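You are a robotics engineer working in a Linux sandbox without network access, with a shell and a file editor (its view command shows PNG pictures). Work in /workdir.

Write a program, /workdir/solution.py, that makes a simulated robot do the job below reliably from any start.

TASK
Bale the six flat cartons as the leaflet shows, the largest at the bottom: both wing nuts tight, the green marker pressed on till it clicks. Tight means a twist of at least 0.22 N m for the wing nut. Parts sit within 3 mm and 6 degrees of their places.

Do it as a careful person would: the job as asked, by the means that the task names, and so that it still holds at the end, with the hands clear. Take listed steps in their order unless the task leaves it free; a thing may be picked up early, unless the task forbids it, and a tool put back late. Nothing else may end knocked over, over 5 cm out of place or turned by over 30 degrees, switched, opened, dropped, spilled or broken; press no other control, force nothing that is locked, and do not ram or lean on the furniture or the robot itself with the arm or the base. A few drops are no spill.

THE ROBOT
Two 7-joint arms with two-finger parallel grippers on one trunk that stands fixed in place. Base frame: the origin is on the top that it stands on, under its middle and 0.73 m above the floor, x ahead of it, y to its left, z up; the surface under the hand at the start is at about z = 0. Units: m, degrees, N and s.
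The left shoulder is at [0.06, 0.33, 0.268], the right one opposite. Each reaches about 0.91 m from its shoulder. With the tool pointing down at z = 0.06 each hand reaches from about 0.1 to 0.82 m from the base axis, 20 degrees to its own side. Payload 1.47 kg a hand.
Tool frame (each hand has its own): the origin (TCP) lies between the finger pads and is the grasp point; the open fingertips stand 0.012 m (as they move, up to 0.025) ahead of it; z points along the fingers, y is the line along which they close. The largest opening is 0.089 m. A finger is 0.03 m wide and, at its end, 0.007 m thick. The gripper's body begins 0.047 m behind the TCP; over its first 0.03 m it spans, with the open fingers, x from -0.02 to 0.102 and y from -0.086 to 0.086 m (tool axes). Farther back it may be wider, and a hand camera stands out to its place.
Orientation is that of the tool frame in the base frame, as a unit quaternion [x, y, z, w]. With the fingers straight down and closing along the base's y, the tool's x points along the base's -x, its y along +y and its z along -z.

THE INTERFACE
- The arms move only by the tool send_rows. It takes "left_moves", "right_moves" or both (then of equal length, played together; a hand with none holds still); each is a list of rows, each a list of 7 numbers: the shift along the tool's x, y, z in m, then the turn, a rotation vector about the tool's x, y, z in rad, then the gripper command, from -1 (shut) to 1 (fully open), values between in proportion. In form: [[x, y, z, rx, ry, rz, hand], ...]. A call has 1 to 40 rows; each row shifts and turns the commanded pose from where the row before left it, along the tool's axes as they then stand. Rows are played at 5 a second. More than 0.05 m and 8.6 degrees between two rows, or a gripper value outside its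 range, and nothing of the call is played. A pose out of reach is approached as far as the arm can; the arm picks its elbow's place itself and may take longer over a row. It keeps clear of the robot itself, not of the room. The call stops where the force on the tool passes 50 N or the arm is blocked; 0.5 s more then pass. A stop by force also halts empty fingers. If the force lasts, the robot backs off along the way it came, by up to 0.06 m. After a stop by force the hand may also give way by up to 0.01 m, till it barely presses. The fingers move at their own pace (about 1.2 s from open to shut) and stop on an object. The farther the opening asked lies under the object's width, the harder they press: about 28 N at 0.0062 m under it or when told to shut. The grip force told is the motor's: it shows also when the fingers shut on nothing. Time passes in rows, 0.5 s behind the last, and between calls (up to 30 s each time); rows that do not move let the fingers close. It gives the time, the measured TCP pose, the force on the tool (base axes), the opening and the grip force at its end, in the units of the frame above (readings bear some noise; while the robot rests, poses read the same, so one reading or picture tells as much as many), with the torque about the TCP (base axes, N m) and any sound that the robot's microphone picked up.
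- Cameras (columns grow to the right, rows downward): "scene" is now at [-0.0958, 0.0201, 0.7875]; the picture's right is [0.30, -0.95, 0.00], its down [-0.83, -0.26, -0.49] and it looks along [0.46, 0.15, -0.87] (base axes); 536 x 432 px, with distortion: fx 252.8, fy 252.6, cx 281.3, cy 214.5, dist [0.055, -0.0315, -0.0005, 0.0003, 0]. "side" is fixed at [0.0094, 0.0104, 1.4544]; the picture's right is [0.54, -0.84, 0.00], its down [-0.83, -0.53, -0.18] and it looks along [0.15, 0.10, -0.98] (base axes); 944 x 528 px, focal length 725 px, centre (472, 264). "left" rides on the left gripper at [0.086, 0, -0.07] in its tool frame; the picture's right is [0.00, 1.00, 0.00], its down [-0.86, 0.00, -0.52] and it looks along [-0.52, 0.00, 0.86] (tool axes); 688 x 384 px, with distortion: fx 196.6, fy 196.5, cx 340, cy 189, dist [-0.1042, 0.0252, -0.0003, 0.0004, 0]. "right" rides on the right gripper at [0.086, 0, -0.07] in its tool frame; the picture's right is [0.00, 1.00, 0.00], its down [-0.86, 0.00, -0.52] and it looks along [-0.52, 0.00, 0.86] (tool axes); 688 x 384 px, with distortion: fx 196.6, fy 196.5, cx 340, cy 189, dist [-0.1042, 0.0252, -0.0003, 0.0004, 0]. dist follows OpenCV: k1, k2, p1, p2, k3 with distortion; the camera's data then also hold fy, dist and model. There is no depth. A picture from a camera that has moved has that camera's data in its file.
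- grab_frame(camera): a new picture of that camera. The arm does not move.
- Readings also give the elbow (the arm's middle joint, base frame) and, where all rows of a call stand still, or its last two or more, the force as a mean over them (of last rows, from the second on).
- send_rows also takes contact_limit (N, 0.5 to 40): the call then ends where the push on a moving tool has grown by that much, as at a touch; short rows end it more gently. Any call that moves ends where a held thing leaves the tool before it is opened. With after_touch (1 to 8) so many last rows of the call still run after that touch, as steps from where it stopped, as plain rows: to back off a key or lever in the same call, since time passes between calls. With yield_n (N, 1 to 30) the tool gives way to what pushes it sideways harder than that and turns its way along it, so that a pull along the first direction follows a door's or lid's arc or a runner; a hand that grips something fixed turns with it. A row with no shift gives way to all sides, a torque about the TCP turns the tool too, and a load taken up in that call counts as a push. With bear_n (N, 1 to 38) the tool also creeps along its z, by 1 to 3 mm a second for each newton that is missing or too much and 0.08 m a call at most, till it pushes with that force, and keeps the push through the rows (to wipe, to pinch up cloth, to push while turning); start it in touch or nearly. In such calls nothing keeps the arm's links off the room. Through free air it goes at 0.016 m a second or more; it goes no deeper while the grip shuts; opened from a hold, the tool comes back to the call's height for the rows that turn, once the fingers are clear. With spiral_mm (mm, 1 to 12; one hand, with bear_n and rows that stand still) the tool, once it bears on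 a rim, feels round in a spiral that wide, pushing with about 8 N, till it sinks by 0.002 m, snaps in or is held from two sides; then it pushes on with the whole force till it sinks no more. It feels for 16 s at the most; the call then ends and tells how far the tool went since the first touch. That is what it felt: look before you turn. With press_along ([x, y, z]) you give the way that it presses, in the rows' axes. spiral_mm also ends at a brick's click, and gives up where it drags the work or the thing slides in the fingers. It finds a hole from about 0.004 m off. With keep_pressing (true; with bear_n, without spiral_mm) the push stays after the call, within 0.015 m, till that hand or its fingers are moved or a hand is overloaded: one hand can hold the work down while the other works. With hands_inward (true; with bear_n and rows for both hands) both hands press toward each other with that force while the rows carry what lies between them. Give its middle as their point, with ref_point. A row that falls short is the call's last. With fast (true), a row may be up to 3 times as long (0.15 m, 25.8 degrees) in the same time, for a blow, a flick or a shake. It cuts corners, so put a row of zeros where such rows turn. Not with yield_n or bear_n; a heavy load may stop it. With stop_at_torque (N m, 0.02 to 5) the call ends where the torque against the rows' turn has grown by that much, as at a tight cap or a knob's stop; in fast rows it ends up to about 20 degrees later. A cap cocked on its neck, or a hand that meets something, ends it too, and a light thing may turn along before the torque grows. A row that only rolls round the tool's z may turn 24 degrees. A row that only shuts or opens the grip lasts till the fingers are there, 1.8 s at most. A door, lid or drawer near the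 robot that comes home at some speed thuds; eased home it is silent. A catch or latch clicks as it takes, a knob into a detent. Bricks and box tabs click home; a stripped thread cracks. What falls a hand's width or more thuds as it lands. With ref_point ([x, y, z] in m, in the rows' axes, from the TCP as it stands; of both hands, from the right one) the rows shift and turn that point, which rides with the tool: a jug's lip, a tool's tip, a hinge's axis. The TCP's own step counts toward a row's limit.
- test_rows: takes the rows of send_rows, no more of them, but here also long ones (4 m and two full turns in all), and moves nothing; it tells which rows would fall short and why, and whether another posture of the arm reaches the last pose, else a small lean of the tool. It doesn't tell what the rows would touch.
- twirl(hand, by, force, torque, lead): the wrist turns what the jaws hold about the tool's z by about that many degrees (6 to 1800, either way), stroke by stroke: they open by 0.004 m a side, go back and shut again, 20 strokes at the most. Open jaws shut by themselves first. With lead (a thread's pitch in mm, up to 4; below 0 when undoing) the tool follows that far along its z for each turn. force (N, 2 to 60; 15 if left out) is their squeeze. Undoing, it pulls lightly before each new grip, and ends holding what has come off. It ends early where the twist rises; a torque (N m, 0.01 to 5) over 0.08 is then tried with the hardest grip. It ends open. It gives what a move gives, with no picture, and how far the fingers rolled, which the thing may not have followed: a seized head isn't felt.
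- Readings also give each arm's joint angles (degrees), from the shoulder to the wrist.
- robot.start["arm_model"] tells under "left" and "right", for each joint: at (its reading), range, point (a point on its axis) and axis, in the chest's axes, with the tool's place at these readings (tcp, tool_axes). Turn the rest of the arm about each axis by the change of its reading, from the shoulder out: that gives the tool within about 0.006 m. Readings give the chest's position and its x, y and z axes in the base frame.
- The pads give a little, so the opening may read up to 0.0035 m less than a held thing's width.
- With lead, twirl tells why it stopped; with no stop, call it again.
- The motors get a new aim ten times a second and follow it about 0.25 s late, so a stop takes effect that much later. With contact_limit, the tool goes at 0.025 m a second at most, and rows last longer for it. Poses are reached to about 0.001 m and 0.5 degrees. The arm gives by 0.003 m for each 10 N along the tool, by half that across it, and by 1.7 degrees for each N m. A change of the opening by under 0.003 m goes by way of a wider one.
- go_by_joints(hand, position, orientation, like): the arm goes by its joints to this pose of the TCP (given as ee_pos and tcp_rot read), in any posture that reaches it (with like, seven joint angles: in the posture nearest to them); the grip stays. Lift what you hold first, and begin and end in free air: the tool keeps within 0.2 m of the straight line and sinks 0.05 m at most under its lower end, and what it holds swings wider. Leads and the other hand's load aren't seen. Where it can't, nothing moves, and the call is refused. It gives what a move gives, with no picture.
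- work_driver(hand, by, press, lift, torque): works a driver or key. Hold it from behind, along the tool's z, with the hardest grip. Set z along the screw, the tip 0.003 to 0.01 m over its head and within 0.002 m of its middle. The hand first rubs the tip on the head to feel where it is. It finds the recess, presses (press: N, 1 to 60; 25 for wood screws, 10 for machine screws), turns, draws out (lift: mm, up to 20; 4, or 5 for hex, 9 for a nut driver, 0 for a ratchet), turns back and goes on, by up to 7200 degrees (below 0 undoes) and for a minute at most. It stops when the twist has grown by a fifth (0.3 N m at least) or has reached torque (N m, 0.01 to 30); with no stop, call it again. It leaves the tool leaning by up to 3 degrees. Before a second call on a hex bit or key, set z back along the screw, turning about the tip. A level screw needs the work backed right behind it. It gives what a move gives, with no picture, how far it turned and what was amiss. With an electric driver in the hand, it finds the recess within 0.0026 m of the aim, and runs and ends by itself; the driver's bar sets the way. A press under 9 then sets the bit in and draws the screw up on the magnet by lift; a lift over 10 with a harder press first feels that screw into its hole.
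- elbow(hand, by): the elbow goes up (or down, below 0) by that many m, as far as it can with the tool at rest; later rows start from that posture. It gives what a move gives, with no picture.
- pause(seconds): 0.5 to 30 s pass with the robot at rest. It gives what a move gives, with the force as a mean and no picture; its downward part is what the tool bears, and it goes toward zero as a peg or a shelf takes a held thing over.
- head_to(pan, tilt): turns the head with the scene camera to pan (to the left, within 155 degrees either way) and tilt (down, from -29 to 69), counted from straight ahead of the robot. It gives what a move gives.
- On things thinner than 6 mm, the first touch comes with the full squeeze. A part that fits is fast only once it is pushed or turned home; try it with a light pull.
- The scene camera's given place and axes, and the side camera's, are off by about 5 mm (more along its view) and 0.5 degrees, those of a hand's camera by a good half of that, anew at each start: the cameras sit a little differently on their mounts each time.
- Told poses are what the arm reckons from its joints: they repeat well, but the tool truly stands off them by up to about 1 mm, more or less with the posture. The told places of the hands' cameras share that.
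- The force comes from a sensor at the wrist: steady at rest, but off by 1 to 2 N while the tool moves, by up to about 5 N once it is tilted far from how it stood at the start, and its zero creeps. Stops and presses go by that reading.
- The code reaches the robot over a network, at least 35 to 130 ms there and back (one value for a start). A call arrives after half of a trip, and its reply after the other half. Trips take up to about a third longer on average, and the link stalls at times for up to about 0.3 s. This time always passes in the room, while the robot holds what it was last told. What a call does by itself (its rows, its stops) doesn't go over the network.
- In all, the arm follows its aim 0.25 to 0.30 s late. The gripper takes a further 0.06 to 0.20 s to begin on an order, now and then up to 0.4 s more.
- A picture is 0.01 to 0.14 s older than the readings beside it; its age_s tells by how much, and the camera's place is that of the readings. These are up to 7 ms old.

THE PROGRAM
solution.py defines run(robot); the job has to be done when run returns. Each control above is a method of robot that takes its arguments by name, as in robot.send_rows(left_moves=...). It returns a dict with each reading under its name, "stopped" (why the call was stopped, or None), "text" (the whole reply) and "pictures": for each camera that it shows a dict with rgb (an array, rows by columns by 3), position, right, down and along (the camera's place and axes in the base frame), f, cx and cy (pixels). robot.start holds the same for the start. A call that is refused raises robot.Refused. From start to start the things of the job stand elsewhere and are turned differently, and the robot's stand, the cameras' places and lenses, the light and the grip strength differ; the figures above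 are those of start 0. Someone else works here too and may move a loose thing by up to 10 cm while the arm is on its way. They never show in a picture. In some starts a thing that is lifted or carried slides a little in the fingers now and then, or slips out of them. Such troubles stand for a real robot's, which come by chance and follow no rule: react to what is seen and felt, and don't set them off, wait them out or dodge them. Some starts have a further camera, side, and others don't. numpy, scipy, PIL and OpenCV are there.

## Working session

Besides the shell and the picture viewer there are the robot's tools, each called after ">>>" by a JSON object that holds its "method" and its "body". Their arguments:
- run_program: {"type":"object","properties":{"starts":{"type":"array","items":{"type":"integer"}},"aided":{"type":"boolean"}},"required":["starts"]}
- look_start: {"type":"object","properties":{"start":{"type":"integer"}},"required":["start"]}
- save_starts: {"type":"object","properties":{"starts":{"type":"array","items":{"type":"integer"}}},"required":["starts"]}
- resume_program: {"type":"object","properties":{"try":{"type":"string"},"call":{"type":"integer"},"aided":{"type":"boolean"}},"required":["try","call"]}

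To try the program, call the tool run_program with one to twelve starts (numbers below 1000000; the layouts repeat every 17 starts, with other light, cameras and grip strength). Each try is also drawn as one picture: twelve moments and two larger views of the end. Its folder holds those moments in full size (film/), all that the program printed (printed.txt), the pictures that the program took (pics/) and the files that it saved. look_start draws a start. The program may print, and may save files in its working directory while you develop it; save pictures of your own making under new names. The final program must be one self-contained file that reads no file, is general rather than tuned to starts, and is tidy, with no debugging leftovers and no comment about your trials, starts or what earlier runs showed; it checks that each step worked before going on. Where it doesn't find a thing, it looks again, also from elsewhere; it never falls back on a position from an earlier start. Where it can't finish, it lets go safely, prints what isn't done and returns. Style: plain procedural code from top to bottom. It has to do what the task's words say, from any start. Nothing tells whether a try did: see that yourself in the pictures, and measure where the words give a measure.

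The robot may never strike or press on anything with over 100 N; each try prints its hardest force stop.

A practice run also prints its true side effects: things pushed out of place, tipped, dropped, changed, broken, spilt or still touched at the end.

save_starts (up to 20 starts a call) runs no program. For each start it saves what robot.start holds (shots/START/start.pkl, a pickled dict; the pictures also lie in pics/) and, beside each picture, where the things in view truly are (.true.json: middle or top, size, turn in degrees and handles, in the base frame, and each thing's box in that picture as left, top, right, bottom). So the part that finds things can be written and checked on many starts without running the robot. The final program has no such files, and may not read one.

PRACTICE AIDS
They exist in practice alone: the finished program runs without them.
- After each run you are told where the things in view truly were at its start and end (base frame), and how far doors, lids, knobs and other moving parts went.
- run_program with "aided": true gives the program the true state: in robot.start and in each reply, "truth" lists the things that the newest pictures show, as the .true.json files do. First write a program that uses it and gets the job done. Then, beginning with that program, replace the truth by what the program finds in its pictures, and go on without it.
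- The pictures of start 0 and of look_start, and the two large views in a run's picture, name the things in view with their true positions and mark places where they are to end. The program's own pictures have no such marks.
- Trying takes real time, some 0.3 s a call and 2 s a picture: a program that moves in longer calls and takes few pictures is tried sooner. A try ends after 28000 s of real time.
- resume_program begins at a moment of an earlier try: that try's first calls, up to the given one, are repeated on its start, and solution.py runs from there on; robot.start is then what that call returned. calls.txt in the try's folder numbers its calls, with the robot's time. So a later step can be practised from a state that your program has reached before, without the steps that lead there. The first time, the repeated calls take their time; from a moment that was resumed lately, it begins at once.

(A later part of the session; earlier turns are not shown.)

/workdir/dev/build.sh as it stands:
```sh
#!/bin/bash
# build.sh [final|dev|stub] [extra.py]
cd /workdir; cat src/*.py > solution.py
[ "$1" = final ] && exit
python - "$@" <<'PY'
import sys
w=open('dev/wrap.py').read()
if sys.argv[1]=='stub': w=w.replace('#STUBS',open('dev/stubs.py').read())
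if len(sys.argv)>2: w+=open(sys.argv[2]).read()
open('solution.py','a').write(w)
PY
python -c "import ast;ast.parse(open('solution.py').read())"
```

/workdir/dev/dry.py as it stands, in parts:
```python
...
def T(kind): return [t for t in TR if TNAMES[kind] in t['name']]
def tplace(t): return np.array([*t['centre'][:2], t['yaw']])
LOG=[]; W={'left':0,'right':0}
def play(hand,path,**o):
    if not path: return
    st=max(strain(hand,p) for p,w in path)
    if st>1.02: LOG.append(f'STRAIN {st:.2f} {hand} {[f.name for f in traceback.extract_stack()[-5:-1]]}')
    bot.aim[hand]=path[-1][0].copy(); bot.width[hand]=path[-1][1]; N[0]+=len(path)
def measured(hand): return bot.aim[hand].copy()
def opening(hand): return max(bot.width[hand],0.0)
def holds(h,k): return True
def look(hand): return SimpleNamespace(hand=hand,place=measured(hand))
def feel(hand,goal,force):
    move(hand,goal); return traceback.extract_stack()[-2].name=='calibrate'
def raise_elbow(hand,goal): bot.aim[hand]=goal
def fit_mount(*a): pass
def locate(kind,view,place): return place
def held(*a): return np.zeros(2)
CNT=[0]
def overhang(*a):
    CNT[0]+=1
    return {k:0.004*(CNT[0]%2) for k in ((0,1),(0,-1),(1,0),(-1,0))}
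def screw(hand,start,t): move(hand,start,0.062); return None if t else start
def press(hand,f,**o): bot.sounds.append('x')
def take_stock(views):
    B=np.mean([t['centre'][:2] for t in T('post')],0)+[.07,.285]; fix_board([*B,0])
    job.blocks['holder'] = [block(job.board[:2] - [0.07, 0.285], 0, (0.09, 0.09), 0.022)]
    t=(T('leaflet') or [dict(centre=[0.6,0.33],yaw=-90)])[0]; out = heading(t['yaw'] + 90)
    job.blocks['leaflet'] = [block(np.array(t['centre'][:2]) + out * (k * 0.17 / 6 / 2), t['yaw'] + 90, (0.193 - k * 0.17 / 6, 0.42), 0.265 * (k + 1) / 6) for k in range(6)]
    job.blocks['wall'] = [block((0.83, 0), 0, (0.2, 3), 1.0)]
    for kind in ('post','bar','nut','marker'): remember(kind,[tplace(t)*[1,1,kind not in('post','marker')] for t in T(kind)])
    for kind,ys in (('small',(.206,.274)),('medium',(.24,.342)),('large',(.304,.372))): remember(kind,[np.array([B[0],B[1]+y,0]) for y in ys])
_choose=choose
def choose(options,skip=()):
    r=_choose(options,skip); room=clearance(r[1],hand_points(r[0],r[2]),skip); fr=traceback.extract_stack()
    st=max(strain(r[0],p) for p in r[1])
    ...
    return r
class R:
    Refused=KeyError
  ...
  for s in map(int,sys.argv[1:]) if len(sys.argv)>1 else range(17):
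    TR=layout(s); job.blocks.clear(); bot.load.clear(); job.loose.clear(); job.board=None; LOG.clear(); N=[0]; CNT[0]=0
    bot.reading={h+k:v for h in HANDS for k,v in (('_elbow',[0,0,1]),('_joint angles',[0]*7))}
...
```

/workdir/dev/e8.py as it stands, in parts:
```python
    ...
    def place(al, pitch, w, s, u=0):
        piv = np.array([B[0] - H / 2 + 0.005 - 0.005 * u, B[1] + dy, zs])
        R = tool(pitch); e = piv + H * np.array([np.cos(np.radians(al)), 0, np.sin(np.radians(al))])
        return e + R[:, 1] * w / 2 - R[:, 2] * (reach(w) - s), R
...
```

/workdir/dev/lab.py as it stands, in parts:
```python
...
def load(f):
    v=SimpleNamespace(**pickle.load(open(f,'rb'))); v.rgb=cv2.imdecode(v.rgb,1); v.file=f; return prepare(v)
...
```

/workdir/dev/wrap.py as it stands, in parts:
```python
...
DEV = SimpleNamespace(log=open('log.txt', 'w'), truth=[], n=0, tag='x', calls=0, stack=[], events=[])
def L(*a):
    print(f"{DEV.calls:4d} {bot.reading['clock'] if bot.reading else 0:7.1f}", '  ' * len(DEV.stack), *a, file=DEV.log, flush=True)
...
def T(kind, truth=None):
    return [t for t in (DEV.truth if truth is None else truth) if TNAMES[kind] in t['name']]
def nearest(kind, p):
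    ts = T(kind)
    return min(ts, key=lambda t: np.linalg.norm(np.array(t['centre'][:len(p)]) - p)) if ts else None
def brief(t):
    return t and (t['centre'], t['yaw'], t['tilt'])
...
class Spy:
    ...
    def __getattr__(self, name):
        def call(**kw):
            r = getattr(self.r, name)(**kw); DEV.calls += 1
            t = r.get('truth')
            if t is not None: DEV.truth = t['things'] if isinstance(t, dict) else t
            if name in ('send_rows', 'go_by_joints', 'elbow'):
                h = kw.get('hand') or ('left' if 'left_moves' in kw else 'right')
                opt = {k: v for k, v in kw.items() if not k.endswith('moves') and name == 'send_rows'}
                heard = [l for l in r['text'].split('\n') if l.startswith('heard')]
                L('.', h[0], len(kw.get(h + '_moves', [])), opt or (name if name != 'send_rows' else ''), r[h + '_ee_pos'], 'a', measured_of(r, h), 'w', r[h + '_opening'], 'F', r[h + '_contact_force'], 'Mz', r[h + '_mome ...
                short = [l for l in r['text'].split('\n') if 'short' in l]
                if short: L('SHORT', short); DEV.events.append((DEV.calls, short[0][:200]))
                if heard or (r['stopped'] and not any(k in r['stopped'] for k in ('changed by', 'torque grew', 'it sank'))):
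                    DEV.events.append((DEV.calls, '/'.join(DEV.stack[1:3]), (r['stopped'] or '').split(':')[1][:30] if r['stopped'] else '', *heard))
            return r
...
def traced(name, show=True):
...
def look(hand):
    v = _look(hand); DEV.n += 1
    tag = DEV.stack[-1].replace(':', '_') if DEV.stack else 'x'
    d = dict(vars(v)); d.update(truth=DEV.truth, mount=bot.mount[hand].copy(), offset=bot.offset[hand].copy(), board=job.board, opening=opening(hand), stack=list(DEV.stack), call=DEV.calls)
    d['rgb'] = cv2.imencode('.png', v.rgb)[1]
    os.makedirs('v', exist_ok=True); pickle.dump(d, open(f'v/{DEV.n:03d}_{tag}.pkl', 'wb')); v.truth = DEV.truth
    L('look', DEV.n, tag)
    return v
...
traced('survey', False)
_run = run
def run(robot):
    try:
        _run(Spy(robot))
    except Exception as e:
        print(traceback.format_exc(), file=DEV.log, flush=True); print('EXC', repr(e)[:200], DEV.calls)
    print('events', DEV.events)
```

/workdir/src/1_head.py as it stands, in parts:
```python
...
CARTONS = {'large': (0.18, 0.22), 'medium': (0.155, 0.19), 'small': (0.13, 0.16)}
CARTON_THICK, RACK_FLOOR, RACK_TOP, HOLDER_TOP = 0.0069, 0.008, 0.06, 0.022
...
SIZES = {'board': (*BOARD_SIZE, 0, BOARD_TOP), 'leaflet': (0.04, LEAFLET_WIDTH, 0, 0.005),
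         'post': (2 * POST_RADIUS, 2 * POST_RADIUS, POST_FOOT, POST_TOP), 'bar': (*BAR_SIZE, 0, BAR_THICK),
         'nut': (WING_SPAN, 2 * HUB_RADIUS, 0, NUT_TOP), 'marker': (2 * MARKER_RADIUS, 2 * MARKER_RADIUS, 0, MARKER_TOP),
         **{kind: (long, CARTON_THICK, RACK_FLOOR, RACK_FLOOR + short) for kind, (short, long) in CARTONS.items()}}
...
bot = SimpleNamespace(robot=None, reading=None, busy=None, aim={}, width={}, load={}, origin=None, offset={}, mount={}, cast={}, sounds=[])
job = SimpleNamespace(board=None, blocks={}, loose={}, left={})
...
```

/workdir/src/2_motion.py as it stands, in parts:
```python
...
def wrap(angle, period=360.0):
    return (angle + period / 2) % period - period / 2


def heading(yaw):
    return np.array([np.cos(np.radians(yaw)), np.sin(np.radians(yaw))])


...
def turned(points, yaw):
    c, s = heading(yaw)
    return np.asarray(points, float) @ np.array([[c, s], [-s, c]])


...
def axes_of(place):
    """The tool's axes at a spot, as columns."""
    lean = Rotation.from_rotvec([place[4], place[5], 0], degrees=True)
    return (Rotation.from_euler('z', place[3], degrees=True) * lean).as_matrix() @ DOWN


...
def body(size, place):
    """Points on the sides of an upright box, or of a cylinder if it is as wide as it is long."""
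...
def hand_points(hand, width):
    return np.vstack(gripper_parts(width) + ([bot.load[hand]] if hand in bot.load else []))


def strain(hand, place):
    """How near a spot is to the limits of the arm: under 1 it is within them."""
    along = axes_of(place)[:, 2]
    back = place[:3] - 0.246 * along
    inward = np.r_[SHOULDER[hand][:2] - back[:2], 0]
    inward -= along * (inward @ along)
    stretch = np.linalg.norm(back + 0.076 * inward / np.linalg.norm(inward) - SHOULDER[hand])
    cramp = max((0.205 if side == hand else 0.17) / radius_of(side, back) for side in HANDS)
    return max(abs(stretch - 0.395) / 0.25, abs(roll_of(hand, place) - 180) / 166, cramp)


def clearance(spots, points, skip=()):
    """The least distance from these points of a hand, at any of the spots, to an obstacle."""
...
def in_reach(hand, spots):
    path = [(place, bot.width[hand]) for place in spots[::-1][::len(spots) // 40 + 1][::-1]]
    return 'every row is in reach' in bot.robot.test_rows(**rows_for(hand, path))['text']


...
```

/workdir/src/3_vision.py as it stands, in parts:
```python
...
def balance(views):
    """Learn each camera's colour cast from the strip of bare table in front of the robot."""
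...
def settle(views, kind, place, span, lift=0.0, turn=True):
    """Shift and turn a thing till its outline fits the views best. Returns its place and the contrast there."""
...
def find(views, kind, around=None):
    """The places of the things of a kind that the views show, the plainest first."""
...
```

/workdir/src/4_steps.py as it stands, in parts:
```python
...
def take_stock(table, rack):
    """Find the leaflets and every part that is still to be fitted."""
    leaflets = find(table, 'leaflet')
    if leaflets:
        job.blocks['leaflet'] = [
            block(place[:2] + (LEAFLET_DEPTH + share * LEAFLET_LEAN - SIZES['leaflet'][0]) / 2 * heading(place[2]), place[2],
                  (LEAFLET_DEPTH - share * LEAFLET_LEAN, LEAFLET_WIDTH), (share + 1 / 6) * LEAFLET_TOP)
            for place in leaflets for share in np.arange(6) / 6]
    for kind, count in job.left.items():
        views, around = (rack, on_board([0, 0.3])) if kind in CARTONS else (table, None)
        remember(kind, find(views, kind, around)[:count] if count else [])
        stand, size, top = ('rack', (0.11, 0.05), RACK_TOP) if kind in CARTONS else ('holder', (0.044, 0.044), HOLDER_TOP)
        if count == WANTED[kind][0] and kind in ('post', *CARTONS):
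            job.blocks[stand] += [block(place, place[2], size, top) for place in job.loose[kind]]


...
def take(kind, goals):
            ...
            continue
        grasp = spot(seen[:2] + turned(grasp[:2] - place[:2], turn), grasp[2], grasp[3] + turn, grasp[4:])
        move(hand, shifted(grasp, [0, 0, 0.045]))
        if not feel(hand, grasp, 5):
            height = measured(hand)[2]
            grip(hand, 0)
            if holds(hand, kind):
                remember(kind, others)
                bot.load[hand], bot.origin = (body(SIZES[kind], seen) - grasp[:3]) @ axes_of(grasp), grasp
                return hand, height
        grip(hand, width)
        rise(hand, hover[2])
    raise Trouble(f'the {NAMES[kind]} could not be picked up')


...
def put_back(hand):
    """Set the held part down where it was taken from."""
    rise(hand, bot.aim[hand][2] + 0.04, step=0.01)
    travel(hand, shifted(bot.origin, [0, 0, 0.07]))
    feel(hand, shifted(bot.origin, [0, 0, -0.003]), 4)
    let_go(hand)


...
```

View /workdir/pics/m.png

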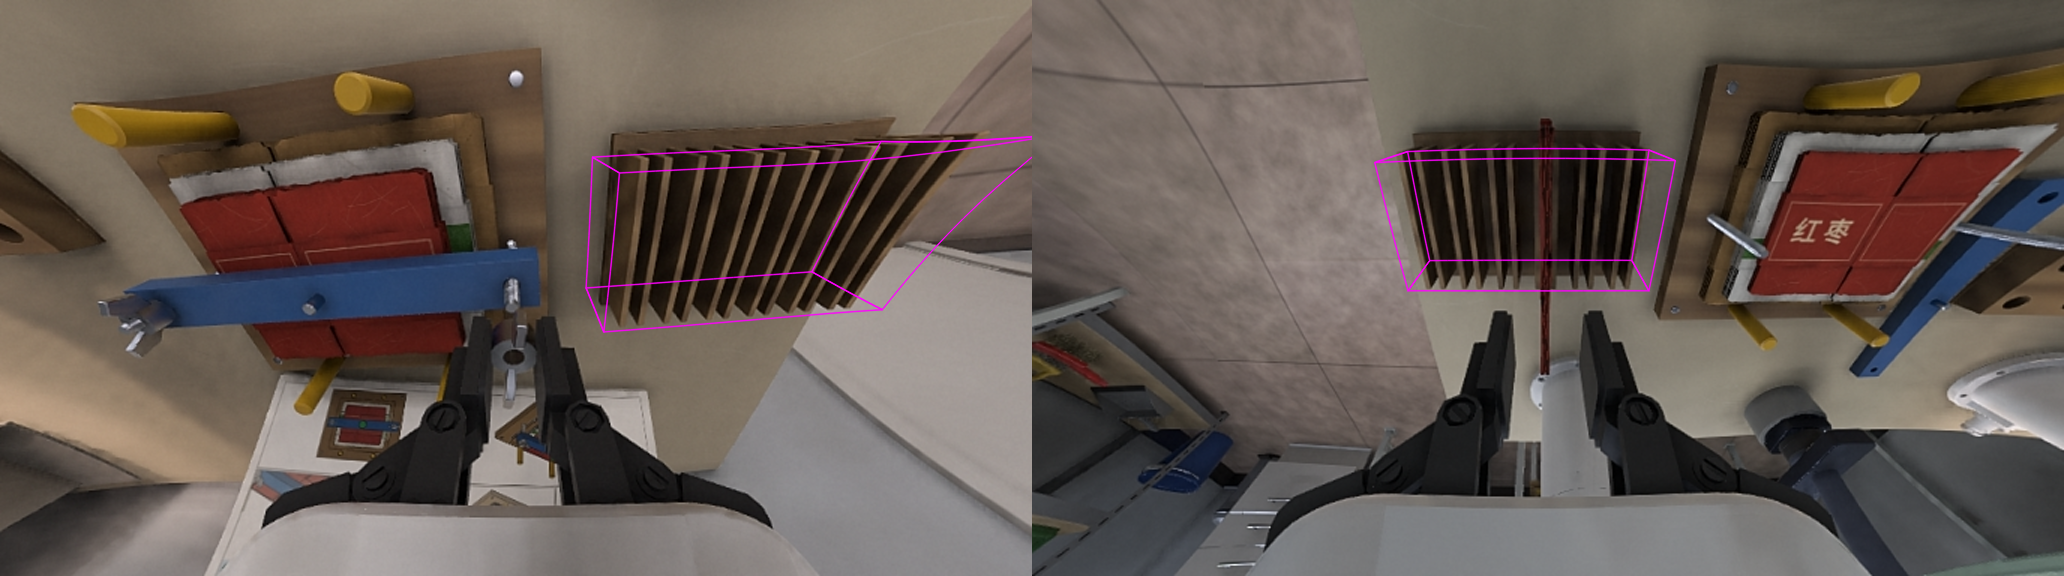

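```bash
cd /workdir
python - <<'E'
s=open('src/4_steps.py').read()
s=s.replace("('rack', (0.11, 0.05), RACK_TOP)","('rack', (0.11, 0.036), RACK_TOP)")
s=s.replace("""                bot.load[hand], bot.origin = (body(SIZES[kind], seen) - grasp[:3]) @ axes_of(grasp), grasp
""","""                sagged = np.subtract(SIZES[kind], (0, 0, 0.012, 0))
                bot.load[hand], bot.origin = (body(sagged, seen) - grasp[:3]) @ axes_of(grasp), grasp
""")
open('src/4_steps.py','w').write(s)
s=open('dev/wrap.py').read()
s=s.replace("d = dict(vars(v));","d = {k: x for k, x in vars(v).items() if k not in ('light', 'tint', 'free', 'shades')};")
s=s.replace("offset=bot.offset[hand].copy(),","offset=bot.offset[hand].copy(), cast=dict(bot.cast),")
s=s.replace("            if name in ('send_rows',","""            if name == 'test_rows' and 'every row is in reach' not in r['text']: L('TEST', r['text'][:160].replace('\\n', ' '))
            if name in ('send_rows',""")
a=s.index("#STUBS"); b=s.index("_run = run")
s=s[:a]+'''def tplace(t): return np.array([*t['centre'][:2], t['yaw']])
def event(*a): DEV.events.append((DEV.calls, *a)); L('EVENT', *a)
def versus(kind, p, truth=None):
    ts = T(kind, truth)
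    if not ts: return None
    d = min((p - tplace(t) for t in ts), key=lambda d: np.hypot(*d[:2]))
    return np.r_[d[:2] * 1000, wrap(d[2], 180) * (kind not in ('post', 'marker'))].round(1)
_locate, _held, _off, _stock, _approach = locate, held, off_centre, take_stock, approach
def locate(kind, view, place):
    r = _locate(kind, view, place); e = None if r is None else versus(kind, r)
    L('truth', brief(nearest(kind, place[:2])), 'score %.2f' % settle([view], kind, place, 0.012)[1], 'err', e)
    if r is None: event('not at place', kind, place[:2].round(3).tolist(), brief(nearest(kind, place[:2])))
    elif e is not None and np.hypot(*e[:2]) > (8 if kind in CARTONS else 4): event('locate err', kind, e.tolist())
    return r
def held(kind, view, drop):
    t = nearest(kind, view.place[:3])
    if t: L('truth held', brief(t), np.r_[turned(np.array(t['centre'][:2]) - view.place[:2], -view.place[3]), t['foot_top_z'][0] - view.place[2] + drop] * 1000, round(wrap(t['yaw'] - view.place[3], 180), 1))
    return _held(kind, view, drop)
def off_centre(kind, level, view):
    ts = [t for t in T(kind) if np.linalg.norm(tplace(t)[:2] - job.board[:2]) < 0.12]
    if ts: t = max(ts, key=lambda t: t['centre'][2]); L('truth', brief(t), (tplace(t)[:2] - job.board[:2].round(2) - [0.005 * np.sign(job.board[0] - job.board[0].round(2)), 0]) * 1000)
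    return _off(kind, level, view)
def take_stock(table, rack):
    _stock(table, rack); truth = [t for v in table + rack for t in v.truth]
    L('board', job.board, 'offsets', bot.offset, 'leaflets', [b[:3] for b in job.blocks.get('leaflet', [])[::6]], brief((T('leaflet', truth) or [None])[0]))
    for kind in job.left:
        es = [versus(kind, p, truth) for p in job.loose[kind]]; L('stock', kind, job.loose[kind], es)
        if len(es) < job.left[kind] or any(e is not None and np.hypot(*e[:2]) > (30 if kind in CARTONS else 8) for e in es): event('stock', kind, [None if e is None else e.tolist() for e in es])
def approach(options):
    o = _approach(options); L('chose', o.hand, o.spots[-1], o.width, 'room %.4f' % clearance(o.spots, hand_points(o.hand, o.width), o.skip), 'strain %.2f' % max(strain(o.hand, p) for p in o.spots))
    return o
for _n in ('calibrate', 'set_post', 'lay_carton', 'square_carton', 'push_edge', 'set_bar', 'start_nut', 'screw', 'set_marker', 'take', 'fit', 'locate', 'held', 'off_centre', 'search', 'put_back', 'bale'):
    if _n in globals(): traced(_n)
'''+s[b:]
s=s.replace("    print('events', DEV.events)","    print('calls', DEV.calls, 'cpu %.0f' % time.process_time(), 'events', DEV.events)")
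open('dev/wrap.py','w').write(s)

s=open('dev/dry.py').read()
s=s.replace("def fit_mount(*a): pass\n","def fit_mount(*a): return BOARD()\ndef balance(v): pass\ndef in_reach(*a): return True\ndef BOARD(): return np.r_[np.mean([t['centre'][:2] for t in T('post')],0)+[.07,.285],0]\n")
s=s.replace("def held(*a): return np.zeros(2)","def held(*a): return 0")
a=s.index("def overhang("); b=s.index("def screw(")
s=s[:a]+"def off_centre(*a):\n    CNT[0]+=1\n    return np.ones(3)*[0,.004,-.004][CNT[0]%3]\n"+s[b:]
a=s.index("def take_stock("); b=s.index("class R:")
s=s[:a]+'''def find(views,kind,around=None):
    B=BOARD()
    if kind=='board': return [B]
    if kind=='leaflet':
        t=(T('leaflet') or [dict(centre=[0.6,0.33],yaw=-90)])[0]
        return [np.r_[np.array(t['centre'][:2])-0.0765*heading(t['yaw']+90),t['yaw']+90],B+[.225,-.78,0]]
    if kind in CARTONS: return [B+[0,y,0] for y in dict(small=(.206,.274),medium=(.24,.342),large=(.304,.372))[kind]]
    return [tplace(t)*[1,1,kind not in('post','marker')] for t in T(kind)]
_ap=approach
def approach(options):
    r=_ap(options); room=clearance(r.spots,hand_points(r.hand,r.width),r.skip); fr=traceback.extract_stack()
    st=max(strain(r[0],p) for p in r[1])
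    if room<0.005 or r[1][0][5] or st>.93: LOG.append(f'{fr[-3].name}/{fr[-2].name} {r[0]} {r[1][-1]} room {room:.4f} strain {st:.2f}')
    return r
def search(kind): raise KeyError(sys.exc_info()[1])
def free_hands(kind): pass
'''+s[b:]
s=s.replace("bot.load.clear(); job.loose.clear();","bot.load.clear(); job.loose.clear(); bot.busy=None;")
open('dev/dry.py','w').write(s)
E
(python dev/dry.py 0 1 2 3 4 5 6 7 8 > /tmp/a0 2>&1 & python dev/dry.py 9 10 11 12 13 14 15 16 > /tmp/a1 2>&1; wait); cat /tmp/a0 /tmp/a1 | cut -c1-170
```

```text
0 ok [2782]
1 ok [2739]
     start_nut/take left [ 0.209 -0.278  0.031 50.     0.    20.   ] room 0.0173 strain 0.73
     start_nut/fit left [  0.315   0.22    0.156 266.666   0.     20.   ] room 0.0134 strain 0.66
2 ok [2736]
     set_marker/take right [  0.645  -0.139   0.032  90.      0.    -20.   ] room 0.0192 strain 0.65
     set_marker/fit right [  0.315   0.1     0.146 180.      0.    -20.   ] room 0.0154 strain 0.41
Trying again: no hand can get there.
Not finished: Trouble('no hand can get there')
3 KeyError(Trouble('no hand can get there'))['bale', 'with_part', 'search'] [319]
4 ok [2871]
     set_bar/take right [  0.395  -0.031   0.028 175.      0.      0.   ] room 0.0011 strain 0.46
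     start_nut/take left [ 0.159 -0.205  0.031  8.     0.    20.   ] room 0.0288 strain 0.75
     start_nut/fit left [  0.315   0.27    0.156 276.759   0.     20.   ] room 0.0135 strain 0.68
5 ok [2758]
Trying again: no hand can get there.
Not finished: Trouble('no hand can get there')
6 KeyError(Trouble('no hand can get there'))['bale', 'with_part', 'search'] [313]
7 ok [2808]
     start_nut/take left [  0.546  -0.088   0.031  32.      0.    -20.   ] room 0.0034 strain 0.65
     start_nut/fit left [  0.315   0.22    0.156  86.666   0.    -20.   ] room 0.0134 strain 0.65
8 ok [2822]
9 ok [2705]
     set_marker/take right [  0.605  -0.121   0.032 120.      0.    -20.   ] room 0.0152 strain 0.55
     set_marker/fit right [  0.315   0.1     0.146 180.      0.    -20.   ] room 0.0154 strain 0.41
10 ok [2742]
     start_nut/take left [  0.511  -0.129   0.031  59.      0.    -20.   ] room 0.0254 strain 0.81
     start_nut/fit left [  0.315   0.22    0.156  86.666   0.    -20.   ] room 0.0134 strain 0.65
11 ok [2698]
     set_post/take left [  0.221  -0.259   0.06  120.      0.      0.   ] room 0.0135 strain 0.97
Trying again: no hand can get there.
Not finished: Trouble('no hand can get there')
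12 KeyError(Trouble('no hand can get there'))['bale', 'with_part', 'search'] [313]
Trying again: no hand can get there.
Not finished: Trouble('no hand can get there')
13 KeyError(Trouble('no hand can get there'))['bale', 'with_part', 'search'] [313]
14 ok [2730]
     set_bar/take right [  0.35   -0.08    0.028 182.      0.      0.   ] room 0.0013 strain 0.54
Trying again: no hand can get there.
Not finished: Trouble('no hand can get there')
15 KeyError(Trouble('no hand can get there'))['bale', 'with_part', 'search'] [313]
16 ok [2724]
     set_bar/take right [  0.276  -0.083   0.028 165.      0.      0.   ] room 0.0020 strain 0.63
```

```bash
cd /workdir && sed -i 's/(0.205 if side == hand else 0.17)/(0.205 if side == hand else 0.135)/' src/2_motion.py && (python dev/dry.py 3 6 11 1 > /tmp/a0 2>&1 & python dev/dry.py 12 13 15 4 > /tmp/a1 2>&1; wait); cat /tmp/a0 /tmp/a1 | cut -c1-170; bash dev/build.sh dev
```

```text
3 ok [2678]
     lay_carton/take left [  0.265   0.39    0.162 180.      0.      0.   ] room 0.0095 strain 0.96
     lay_carton/take left [  0.265   0.356   0.137 180.      0.      0.   ] room 0.0601 strain 0.99
6 ok [2740]
     set_post/fit right [ 0.213  0.36   0.102 45.     0.     0.   ] room 0.0130 strain 0.96
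     square_carton/push_edge left [0.27  0.416 0.046 0.    0.    0.   ] room 0.0110 strain 0.97
     square_carton/push_edge right [  0.221   0.3     0.046 -90.      0.      0.   ] room 0.0103 strain 0.94
     square_carton/push_edge left [0.27  0.416 0.053 0.    0.    0.   ] room 0.0110 strain 0.96
     square_carton/push_edge right [  0.221   0.3     0.053 -90.      0.      0.   ] room 0.0172 strain 0.94
     square_carton/push_edge left [0.27  0.401 0.06  0.    0.    0.   ] room 0.0131 strain 0.98
     square_carton/push_edge left [0.27  0.401 0.067 0.    0.    0.   ] room 0.0178 strain 0.97
     square_carton/push_edge left [  0.27    0.387   0.074 180.      0.      0.   ] room 0.0210 strain 0.98
     square_carton/push_edge left [  0.27    0.387   0.081 180.      0.      0.   ] room 0.0260 strain 0.97
11 ok [2713]
1 ok [2749]
12 ok [2763]
     start_nut/fit right [  0.315   0.32    0.153 328.58    0.      0.   ] room 0.0135 strain 0.96
13 ok [2792]
     set_bar/take right [0.344 0.015 0.028 5.    0.    0.   ] room 0.0040 strain 0.81
     start_nut/fit right [  0.315   0.32    0.153 358.58    0.      0.   ] room 0.0135 strain 0.96
15 ok [2850]
     set_post/fit right [ 0.213  0.36   0.102 45.     0.     0.   ] room 0.0130 strain 0.96
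     square_carton/push_edge left [0.27  0.416 0.046 0.    0.    0.   ] room 0.0110 strain 0.97
     square_carton/push_edge right [  0.221   0.3     0.046 -90.      0.      0.   ] room 0.0103 strain 0.94
     square_carton/push_edge left [0.27  0.416 0.053 0.    0.    0.   ] room 0.0110 strain 0.96
     square_carton/push_edge right [  0.221   0.3     0.053 -90.      0.      0.   ] room 0.0172 strain 0.94
     square_carton/push_edge left [0.27  0.401 0.06  0.    0.    0.   ] room 0.0131 strain 0.98
     square_carton/push_edge left [0.27  0.401 0.067 0.    0.    0.   ] room 0.0178 strain 0.97
     square_carton/push_edge left [  0.27    0.387   0.074 180.      0.      0.   ] room 0.0210 strain 0.98
     square_carton/push_edge left [  0.27    0.387   0.081 180.      0.      0.   ] room 0.0260 strain 0.97
     start_nut/take left [ 0.482  0.063  0.028 73.     0.     0.   ] room 0.0030 strain 0.45
4 ok [2849]
     set_bar/take right [  0.395  -0.031   0.028 175.      0.      0.   ] room 0.0011 strain 0.46
```

>>> {"method": "run_program", "body": {"starts": [0,1], "aided": true}}

```text
start 0: the program ran to its end; ended at 1038 s after 550 calls; force stops 0; side effects: bale nut0 is still touched; picture: runs/029_start0/film.png
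truly, at the start (base frame, m): guide post middle [0.221, -0.111, 0.043], turned 90.0 degrees; guide post middle [0.269, -0.111, 0.043], turned 90.0 degrees; guide post middle [0.221, -0.159, 0.043], turned 90.0 degrees; guide post middle [0.269, -0.159, 0.043], turned 90.0 degrees; large flat carton middle [0.315, 0.522, 0.098], turned 0.0 degrees; large flat carton middle [0.315, 0.454, 0.098], turned 0.0 degrees; medium flat carton middle [0.315, 0.492, 0.086], turned 0.0 degrees; medium flat carton middle [0.315, 0.39, 0.086], turned 0.0 degrees; small flat carton middle [0.315, 0.424, 0.073], turned 0.0 degrees; small flat carton middle [0.315, 0.356, 0.073], turned 0.0 degrees; press bar middle [0.239, -0.042, 0.014], turned 5.0 degrees; wing nut middle [0.348, -0.128, 0.012], turned -134.0 degrees; wing nut middle [0.431, -0.255, 0.012], turned -138.0 degrees; bale marker middle [0.528, -0.097, 0.009], turned -40.0 degrees; leaflet middle [0.569, 0.198, 0.133], turned -95.0 degrees
truly, at the end (base frame, m): guide post middle [0.214, 0.09, 0.043], turned 31.0 degrees; guide post middle [0.213, 0.21, 0.043], turned -131.0 degrees; guide post middle [0.417, 0.09, 0.043], turned 90.0 degrees; guide post middle [0.416, 0.21, 0.043], turned -180.0 degrees; large flat carton middle [0.315, 0.149, 0.03], turned -90.0 degrees; large flat carton middle [0.314, 0.152, 0.023], turned -90.0 degrees; medium flat carton middle [0.316, 0.151, 0.037], turned -90.0 degrees; medium flat carton middle [0.315, 0.151, 0.044], turned -90.0 degrees; small flat carton middle [0.315, 0.151, 0.051], turned -90.0 degrees; small flat carton middle [0.314, 0.151, 0.058], turned -91.0 degrees; press bar middle [0.316, 0.151, 0.075], turned -90.0 degrees; wing nut middle [0.315, 0.269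, 0.095], turned 147.0 degrees; wing nut middle [0.315, 0.031, 0.091], turned -172.0 degrees; bale marker middle [0.528, -0.097, 0.009], turned -40.0 degrees; leaflet middle [0.569, 0.198, 0.133], turned -95.0 degrees
truly, parts that move: green return box left back ear turns from 90 (shut) to 0 (open) degrees: 0 at the start, 0 to 0 on the way, 0 at the end; green return box left side turns from 90 (shut) to 0 (open) degrees: -0 at the start, -0 to -0 on the way, -0 at the end; green return box lid flap turns from 90 (shut) to 0 (open) degrees: -0 at the start, -0 to -0 on the way, -0 at the end; green return box lid turns from 90 (shut) to 0 (open) degrees: -0 at the start, -0 to -0 on the way, -0 at the end; green return box left lid wing turns from 90 (shut) to 0 (open) degrees: 0 at the start, 0 to 0 on the way, 0 at the end; green return box right lid wing turns from 90 (shut) to 0 (open) degrees: 0 at the start, 0 to 0 on the way, 0 at the end
Trying again: no hand can get there.
Not finished: the wing nut is not between the fingers
EXC Trouble('the wing nut is not between the fingers') 550
calls 550 cpu 77 events []

start 1: the program ran to its end; ended at 1217 s after 656 calls; force stops 0; side effects: bale nut1 is still touched; picture: runs/029_start1/film.png
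truly, at the start (base frame, m): guide post middle [0.221, -0.161, 0.043], turned 90.0 degrees; guide post middle [0.269, -0.161, 0.043], turned 90.0 degrees; guide post middle [0.221, -0.209, 0.043], turned 90.0 degrees; guide post middle [0.269, -0.209, 0.043], turned 90.0 degrees; large flat carton middle [0.315, 0.472, 0.098], turned 0.0 degrees; large flat carton middle [0.315, 0.404, 0.098], turned 0.0 degrees; medium flat carton middle [0.315, 0.442, 0.086], turned 0.0 degrees; medium flat carton middle [0.315, 0.34, 0.086], turned 0.0 degrees; small flat carton middle [0.315, 0.374, 0.073], turned 0.0 degrees; small flat carton middle [0.315, 0.306, 0.073], turned 0.0 degrees; press bar middle [0.34, -0.099, 0.014], turned -7.0 degrees; wing nut middle [0.209, -0.278, 0.012], turned 68.0 degrees; wing nut middle [0.296, -0.263, 0.012], turned 113.0 degrees; bale marker middle [0.462, -0.188, 0.009], turned 140.0 degrees; leaflet middle [0.563, 0.194, 0.133], turned -89.0 degrees
truly, at the end (base frame, m): guide post middle [0.416, 0.16, 0.043], turned 177.0 degrees; guide post middle [0.214, 0.16, 0.043], turned -49.0 degrees; guide post middle [0.416, 0.04, 0.043], turned -127.0 degrees; guide post middle [0.214, 0.04, 0.043], turned 124.0 degrees; large flat carton middle [0.312, 0.103, 0.03], turned -90.0 degrees; large flat carton middle [0.316, 0.101, 0.023], turned -90.0 degrees; medium flat carton middle [0.314, 0.099, 0.037], turned -90.0 degrees; medium flat carton middle [0.315, 0.1, 0.044], turned -90.0 degrees; small flat carton middle [0.316, 0.099, 0.051], turned -90.0 degrees; small flat carton middle [0.315, 0.1, 0.058], turned -90.0 degrees; press bar middle [0.316, 0.099, 0.075], turned -90.0 degrees; wing nut middle [0.209, -0.278,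 0.012], turned 68.0 degrees; wing nut middle [0.315, -0.019, 0.096], turned -77.0 degrees; bale marker middle [0.462, -0.188, 0.009], turned 140.0 degrees; green return box left back ear middle [0.22, -0.594, 0.002], turned to 0.0 degrees (shut 90.0, open 0.0); leaflet middle [0.563, 0.194, 0.133], turned -89.0 degrees
truly, parts that move: green return box left back ear turns from 90 (shut) to 0 (open) degrees: 0 at the start, 0 to 0 on the way, 0 at the end; green return box left lid wing turns from 90 (shut) to 0 (open) degrees: 0 at the start, 0 to 0 on the way, 0 at the end; green return box lid flap turns from 90 (shut) to 0 (open) degrees: -0 at the start, -0 to -0 on the way, -0 at the end; green return box lid turns from 90 (shut) to 0 (open) degrees: -0 at the start, -0 to -0 on the way, -0 at the end
Not finished: the wing nut is not between the fingers
EXC Trouble('the wing nut is not between the fingers') 656
calls 656 cpu 51 events []
```

```bash
cd /workdir; cat > dev/lg.sh <<'E'
#!/bin/bash
# lg.sh run from to  : compact log lines
awk -v a=$2 -v b=$3 '$1>=a && $1<=b' /workdir/runs/$1/log.txt | sed -E 's/ +/ /g; s/ J \[[^]]*\]//; s/\{.contact_limit.: ([0-9]+)\}/c\1/; s/\{.bear_n.: ([0-9]+), .press_along.: \[[^]]*\]/{bear \1/; s/.stop_at_torque.: /T/; s/the torque grew by/TQ/' | cut -c1-${4:-190}
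E
chmod +x dev/lg.sh; dev/lg.sh 029_start0 540 550; echo; dev/lg.sh 029_start1 625 656; grep -n '!' runs/029_start0/log.txt | head -5
```

```text
 540 1005.5 . r 1 [0.3162, 0.2685, 0.1135] a [147, 0, 0] w 0.0619 F [-0.1, 0.8, -0.2] Mz -0.01 
 541 1007.5 . r 23 [0.3112, 0.2751, 0.1134] a [-33, 0, 0] w 0.0619 F [-0.1, 0.6, -0.4] Mz -0.01 
 542 1012.7 . r 1 [0.3101, 0.2729, 0.1123] a [-33, 0, 0] w 0.018 F [-4.0, -5.8, 0.5] Mz -0.04 
 543 1014.4 . r 9 {'bear_n': 4} [0.319, 0.2669, 0.1107] a [146, 0, 1] w 0.018 F [2.5, -17.2, 7.4] Mz 0.1 
 544 1016.8 . r 1 [0.3188, 0.267, 0.1107] a [146, 0, 1] w 0.0619 F [0.0, 0.6, -0.2] Mz -0.01 
 544 1018.8 < start_nut ('right', array([ 0.3147, 0.2705, 0.1121, 326.7552, 0. , 0. ]))
 544 1018.8 > screw right [ 0.3147 0.2705 0.1121 326.7552 0. 0. ] True
 545 1018.8 . r 23 [0.3064, 0.2794, 0.1132] a [-33, 1, 1] w 0.0619 F [-0.5, 1.0, -0.9] Mz -0.01 
 546 1024.0 . r 1 [0.3043, 0.2769, 0.1124] a [-33, 0, 1] w 0.018 F [-4.9, -7.7, 1.8] Mz -0.11 
 547 1025.7 . r 9 {T0.25} [0.3148, 0.2697, 0.1099] a [147, 1, 1] w 0.0175 F [2.5, -19.0, 2.3] Mz 0.03 
 548 1028.9 . r 1 [0.3149, 0.2698, 0.1101] a [147, 1, 1] w 0.0624 F [-0.2, 0.8, -0.3] Mz -0.02 
 549 1030.9 . r 23 [0.3064, 0.2817, 0.1173] a [-33, 1, 1] w 0.0624 F [-0.2, 0.7, -0.1] Mz -0.01 
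 550 1036.1 . r 1 [0.2954, 0.2822, 0.1158] a [-32, 0, 1] w 0.0041 F [-11.4, -2.3, -0.2] Mz -0.2 
 550 1037.9 ! screw Trouble('the wing nut is not between the fingers')
 550 1037.9 ! bale Trouble('the wing nut is not between the fingers')

 625 1152.6 look 68 fit_leftbar
 625 1152.6 > held bar 0.028175132427291225
 625 1152.6 truth held ([0.314, 0.099, 0.113], -90.0, 0) [30.3838 0.6587 -0.1 ] 0.2
 625 1152.6 < held 0.030920877721419257
 626 1152.6 . l 5 {bear 8, 'spiral_mm': 4} [0.3159, 0.0678, 0.0912] a [90, 0, 0] w 0.032 F [0.3, -0.2, -0.9] Mz 0.0 row 5 (left hand): it sank and bears again, or is held from two 
 627 1157.7 . l 1 [0.316, 0.0678, 0.0901] a [90, 0, 0] w 0.0496 F [0.3, -0.4, -0.4] Mz 0.0 
 628 1159.0 . l 2 [0.3157, 0.0675, 0.1406] a [90, 0, 0] w 0.0496 F [0.4, -0.7, -0.3] Mz 0.01 
 628 1160.0 > start_nut [ 0.3148 -0.0208]
 628 1160.0 > take nut
 630 1160.0 . l 13 [0.2954, -0.2663, 0.0974] a [114, 0, 0] w 0.0355 F [0.4, -0.3, -0.3] Mz 0.0 
 630 1163.9 chose left [ 0.2963 -0.2645 0.028 114. 0. 0. ] 0.036 room 0.0197 strain 0.70
 632 1165.0 look 69 take_nut
 632 1165.0 > locate nut [ 0.2963 -0.2645 -66. ]
 632 1165.0 truth ([0.296, -0.263, 0.012], 113.0, 0) score 0.75 err [-0.5 0.3 -1. ]
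 632 1165.0 < locate [ 0.2955 -0.2627 -68. ]
 633 1165.0 . l 1 [0.2951, -0.2643, 0.0726] a [112, 0, 0] w 0.0355 F [0.2, -0.6, -0.5] Mz 0.0 
 634 1166.8 . l 12 c5 [0.2948, -0.264, 0.0289] a [112, 0, 0] w 0.0355 F [0.2, -0.7, -0.1] Mz 0.01 
 635 1169.9 . l 1 [0.2948, -0.264, 0.0291] a [112, 0, 0] w 0.0189 F [0.3, -0.6, 0.1] Mz 0.0 
 635 1171.4 < take ('left', np.float64(0.027875132427291224))
 636 1171.4 . l 2 [0.2949, -0.2642, 0.0583] a [112, 0, 0] w 0.0189 F [0.2, -1.0, -0.8] Mz -0.01 
 636 1172.4 > fit left nut [ 0.3148 -0.0208] [235.9889 205.9889 55.9889 25.9889] 0.027875132427291224 0.1 0.0854
 638 1172.4 . l 18 [0.3141, -0.022, 0.1531] a [-154, 0, 0] w 0.0189 F [0.3, -0.8, -0.5] Mz 0.0 
 638 1176.8 chose left [ 0.3148 -0.0208 0.1529 205.9889 -0.1488 -0.1005] 0.0189 room 0.0132 strain 0.48
 640 1178.0 look 70 fit_leftnut
 640 1178.0 > held nut 0.027875132427291224
 640 1178.0 truth held ([0.314, -0.021, 0.135], -153.0, 0) [ 0.9661 -0.0103 -1.1 ] 1.0
 640 1178.0 < held 0.0009334698919472011
 641 1178.0 . l 1 [0.3147, -0.0216, 0.1357] a [-154, 0, 0] w 0.0189 F [0.3, -0.9, -0.4] Mz 0.01 
 642 1179.4 . l 8 c3 [0.3146, -0.0222, 0.1281] a [-154, 0, 0] w 0.0189 F [0.1, -0.5, 0.4] Mz 0.01 row 4 (left hand): TOUCH by as much as w 
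 644 1182.0 look 71 fit_leftnut
 644 1182.0 > held nut 0.027875132427291224
 644 1182.0 truth held ([0.315, -0.021, 0.11], -153.0, 0) [ 0.6965 0.1213 -0.2 ] 1.0
 644 1182.0 < held 0.0011061837331649436
 645 1182.0 . l 5 {bear 8, 'spiral_mm': 4} [0.3148, -0.0197, 0.1146] a [-154, 1, 0] w 0.0189 F [0.6, -1.5, 0.5] Mz 0.0 row 5 (left hand): it sank and bears again, or is held from two 
 646 1188.9 . l 1 [0.3145, -0.0194, 0.1143] a [-154, 1, 0] w 0.0624 F [0.1, -0.8, -0.3] Mz 0.0 
 647 1190.8 . l 1 [0.3138, -0.0222, 0.1144] a [-154, 0, 0] w 0.0624 F [0.0, -0.8, -0.2] Mz 0.0 
 648 1191.7 . l 1 [0.3129, -0.0209, 0.1136] a [-154, 0, 0] w 0.0189 F [-1.5, 2.6, 0.2] Mz 0.01 
 649 1193.6 . l 9 {'bear_n': 4} [0.3149, -0.0201, 0.1129] a [26, 0, 0] w 0.0176 F [-0.3, 4.5, 3.6] Mz 0.04 
 650 1196.1 . l 1 [0.3149, -0.0201, 0.1129] a [26, 0, 0] w 0.0614 F [0.0, -0.8, -0.2] Mz 0.0 
 651 1197.9 . l 23 [0.3136, -0.0246, 0.1149] a [-154, 0, 0] w 0.0614 F [0.0, -0.9, -0.3] Mz -0.01 
 652 1203.2 . l 1 [0.3118, -0.0217, 0.1139] a [-154, -1, 0] w 0.0179 F [-2.7, 5.2, 1.6] Mz 0.02 
 653 1204.9 . l 9 {'bear_n': 4} [0.3185, -0.0181, 0.113] a [27, 0, -1] w 0.0179 F [9.5, 10.4, -0.6] Mz 0.01 
 654 1207.3 . l 1 [0.3184, -0.018, 0.1128] a [27, 0, -1] w 0.0624 F [0.2, -0.8, -0.2] Mz 0.01 
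 654 1209.2 < start_nut ('left', array([ 0.3148, -0.0208, 0.1121, 206.1267, 0. , 0. ]))
 654 1209.2 > screw left [ 0.3148 -0.0208 0.1121 206.1267 0. 0. ] False
 655 1209.2 . l 23 [0.3086, -0.0291, 0.1139] a [-155, 0, 0] w 0.0624 F [0.2, -0.6, -0.4] Mz 0.0 
 656 1214.6 . l 1 [0.3063, -0.0244, 0.1126] a [-154, -1, 0] w 0.0451 F [-4.6, 9.5, 3.8] Mz 0.12 
 656 1216.6 ! screw Trouble('the wing nut is not between the fingers')
 656 1216.6 ! bale Trouble('the wing nut is not between the fingers')
267: 208   360.1      ! take Trouble('no hand can get there')
268: 208   360.1    ! lay_carton Trouble('no hand can get there')
713: 550  1037.9    ! screw Trouble('the wing nut is not between the fingers')
714: 550  1037.9  ! bale Trouble('the wing nut is not between the fingers')
```

```bash
cd /workdir && for s in 0 1; do grep -E 'square_carton|off_centre \[|push_edge|truth \(.*\) \[' runs/029_start$s/log.txt | grep -v -E 'look|held' | sed -E 's/ +/ /g' | cut -c1-110 | cut -d' ' -f2,4- | head -60; echo; done
```

```text
180 > square_carton large 0.02
184 truth ([0.312, 0.149, 0.024], -90.0, 0) [-3. -1.]
184 < off_centre [-0.0025 -0.0023 -0.0011]
184 > push_edge large 0.02 [-1. -0.] 0.0 -0.0
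192 > push_edge large 0.02 [-0. -1.] 0.045 -0.0
198 > push_edge large 0.02 [-0. -1.] -0.045 -0.0
208 truth ([0.314, 0.152, 0.024], -90.0, 0) [-1. 2.]
208 < off_centre [-0.0001 0.0009 0.002 ]
248 > square_carton large 0.0269
252 truth ([0.311, 0.149, 0.031], -90.0, 0) [-4. -1.]
252 < off_centre [-0.0033 -0.0016 -0.001 ]
252 > push_edge large 0.0269 [-1. -0.] 0.0 -0.0
264 truth ([0.316, 0.149, 0.031], -90.0, 0) [ 1. -1.]
264 < off_centre [ 0.0014 -0.0016 -0.0009]
281 > square_carton medium 0.0338
285 truth ([0.308, 0.151, 0.038], -90.0, 0) [-7. 1.]
285 < off_centre [-0.0076 0.0005 0.0011]
285 > push_edge medium 0.0338 [-1. -0.] 0.0 -0.0
297 truth ([0.314, 0.151, 0.038], -90.0, 0) [-1. 1.]
297 < off_centre [-0.0018 0.0009 0.001 ]
297 > push_edge medium 0.0338 [-1. -0.] 0.0 0.0017500000000000016
308 truth ([0.317, 0.151, 0.038], -90.0, 0) [2. 1.]
308 < off_centre [0.0015 0.001 0.0013]
324 > square_carton medium 0.0407
328 truth ([0.3, 0.151, 0.044], -90.0, 0) [-15. 1.]
328 < off_centre [-0.0079 0.0005 0.0004]
328 > push_edge medium 0.0407 [-1. -0.] 0.0 -0.0
340 truth ([0.315, 0.151, 0.044], -90.0, 0) [0. 1.]
340 < off_centre [-0.0005 0.0005 0.0004]
361 > square_carton small 0.0476
365 truth ([0.311, 0.156, 0.051], -90.0, 0) [-4. 6.]
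365 < off_centre [-0.0029 0.0058 0.0061]
365 > push_edge small 0.0476 [-1. -0.] 0.0 -0.0
374 > push_edge small 0.0476 [0. 1.] 0.045 0.0
380 > push_edge small 0.0476 [0. 1.] -0.045 0.0
390 truth ([0.315, 0.15, 0.051], -90.0, 0) [0. 0.]
390 < off_centre [ 0.0006 -0.0003 0.0006]
410 > square_carton small 0.05450000000000001
414 truth ([0.311, 0.157, 0.058], -90.0, 0) [-4. 7.]
414 < off_centre [-0.0021 0.0043 0.005 ]
414 > push_edge small 0.05450000000000001 [-1. -0.] 0.0 -0.0
422 > push_edge small 0.05450000000000001 [0. 1.] 0.045 0.0
428 > push_edge small 0.05450000000000001 [0. 1.] -0.045 0.0
438 truth ([0.313, 0.15, 0.058], -91.0, 0) [-2. 0.]
438 < off_centre [-0.0014 -0.0004 0.0008]

201 > square_carton large 0.02
205 truth ([0.312, 0.103, 0.024], -90.0, 0) [-3. 3.]
205 < off_centre [-0.0029 0.002 0.004 ]
205 > push_edge large 0.02 [-1. -0.] 0.0 -0.0
212 > push_edge large 0.02 [0. 1.] 0.045 0.0
218 > push_edge large 0.02 [0. 1.] -0.045 0.0
232 truth ([0.314, 0.098, 0.024], -91.0, 0) [-1. -2.]
232 < off_centre [-0.0004 -0.0046 -0.0024]
232 > push_edge large 0.02 [-0. -1.] 0.045 0.002
239 > push_edge large 0.02 [-0. -1.] -0.045 0.002
249 truth ([0.313, 0.104, 0.024], -90.0, 0) [-2. 4.]
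249 < off_centre [-0.001 0.0024 0.0033]
249 > push_edge large 0.02 [0. 1.] 0.045 0.0
256 > push_edge large 0.02 [0. 1.] -0.045 0.0
266 truth ([0.313, 0.101, 0.024], -90.0, 0) [-2. 1.]
266 < off_centre [-0.0021 -0.0019 0.0003]
266 > push_edge large 0.02 [-1. -0.] 0.0 -0.0
277 truth ([0.316, 0.101, 0.024], -90.0, 0) [1. 1.]
277 < off_centre [ 0.0018 -0.0014 0.0009]
297 > square_carton large 0.0269
301 truth ([0.311, 0.098, 0.031], -90.0, 0) [-4. -2.]
301 < off_centre [-0.0034 -0.0034 -0.0023]
301 > push_edge large 0.0269 [-1. -0.] 0.0 -0.0
308 > push_edge large 0.0269 [-0. -1.] 0.045 -0.0
314 > push_edge large 0.0269 [-0. -1.] -0.045 -0.0
324 truth ([0.313, 0.098, 0.031], -90.0, 0) [-2. -2.]
324 < off_centre [-0.0013 -0.0025 -0.0023]
324 > push_edge large 0.0269 [-0. -1.] 0.045 0.002
331 > push_edge large 0.0269 [-0. -1.] -0.045 0.002
341 truth ([0.313, 0.101, 0.031], -90.0, 0) [-2. 1.]
341 < off_centre [-0.0019 0.0028 0.0018]
341 > push_edge large 0.0269 [-1. -0.] 0.0 -0.0
348 > push_edge large 0.0269 [0. 1.] 0.045 0.0
354 > push_edge large 0.0269 [0. 1.] -0.045 -0.0002499999999999985
368 truth ([0.313, 0.098, 0.031], -90.0, 0) [-2. -2.]
368 < off_centre [-0.0018 -0.0035 -0.0028]
368 > push_edge large 0.0269 [-0. -1.] 0.045 0.002
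375 > push_edge large 0.0269 [-0. -1.] -0.045 0.0022499999999999985
386 truth ([0.312, 0.103, 0.031], -90.0, 0) [-3. 3.]
386 < off_centre [-0.0021 0.002 0.0026]
403 > square_carton medium 0.0338
408 truth ([0.308, 0.098, 0.038], -90.0, 0) [-7. -2.]
408 < off_centre [-0.0078 -0.0019 -0.0025]
408 > push_edge medium 0.0338 [-1. -0.] 0.0 -0.0
415 > push_edge medium 0.0338 [-0. -1.] 0.045 -0.0
421 > push_edge medium 0.0338 [-0. -1.] -0.045 -0.0
433 truth ([0.314, 0.099, 0.038], -90.0, 0) [-1. -1.]
433 < off_centre [-0.0013 -0.0014 -0.001 ]
448 > square_carton medium 0.0407
452 truth ([0.308, 0.097, 0.044], -90.0, 0) [-7. -3.]
452 < off_centre [-0.0061 -0.0023 -0.0025]
452 > push_edge medium 0.0407 [-1. -0.] 0.0 -0.0
459 > push_edge medium 0.0407 [-0. -1.] 0.045 -0.0
465 > push_edge medium 0.0407 [-0. -1.] -0.045 -0.0
475 truth ([0.314, 0.099, 0.044], -90.0, 0) [-1. -1.]
475 < off_centre [-0.0013 -0.0016 -0.0019]
475 > push_edge medium 0.0407 [-0. -1.] 0.045 0.0016250000000000014
482 > push_edge medium 0.0407 [-0. -1.] -0.045 0.0018750000000000017
493 truth ([0.315, 0.101, 0.044], -90.0, 0) [0. 1.]
493 < off_centre [-0.0006 0. 0.0001]
```

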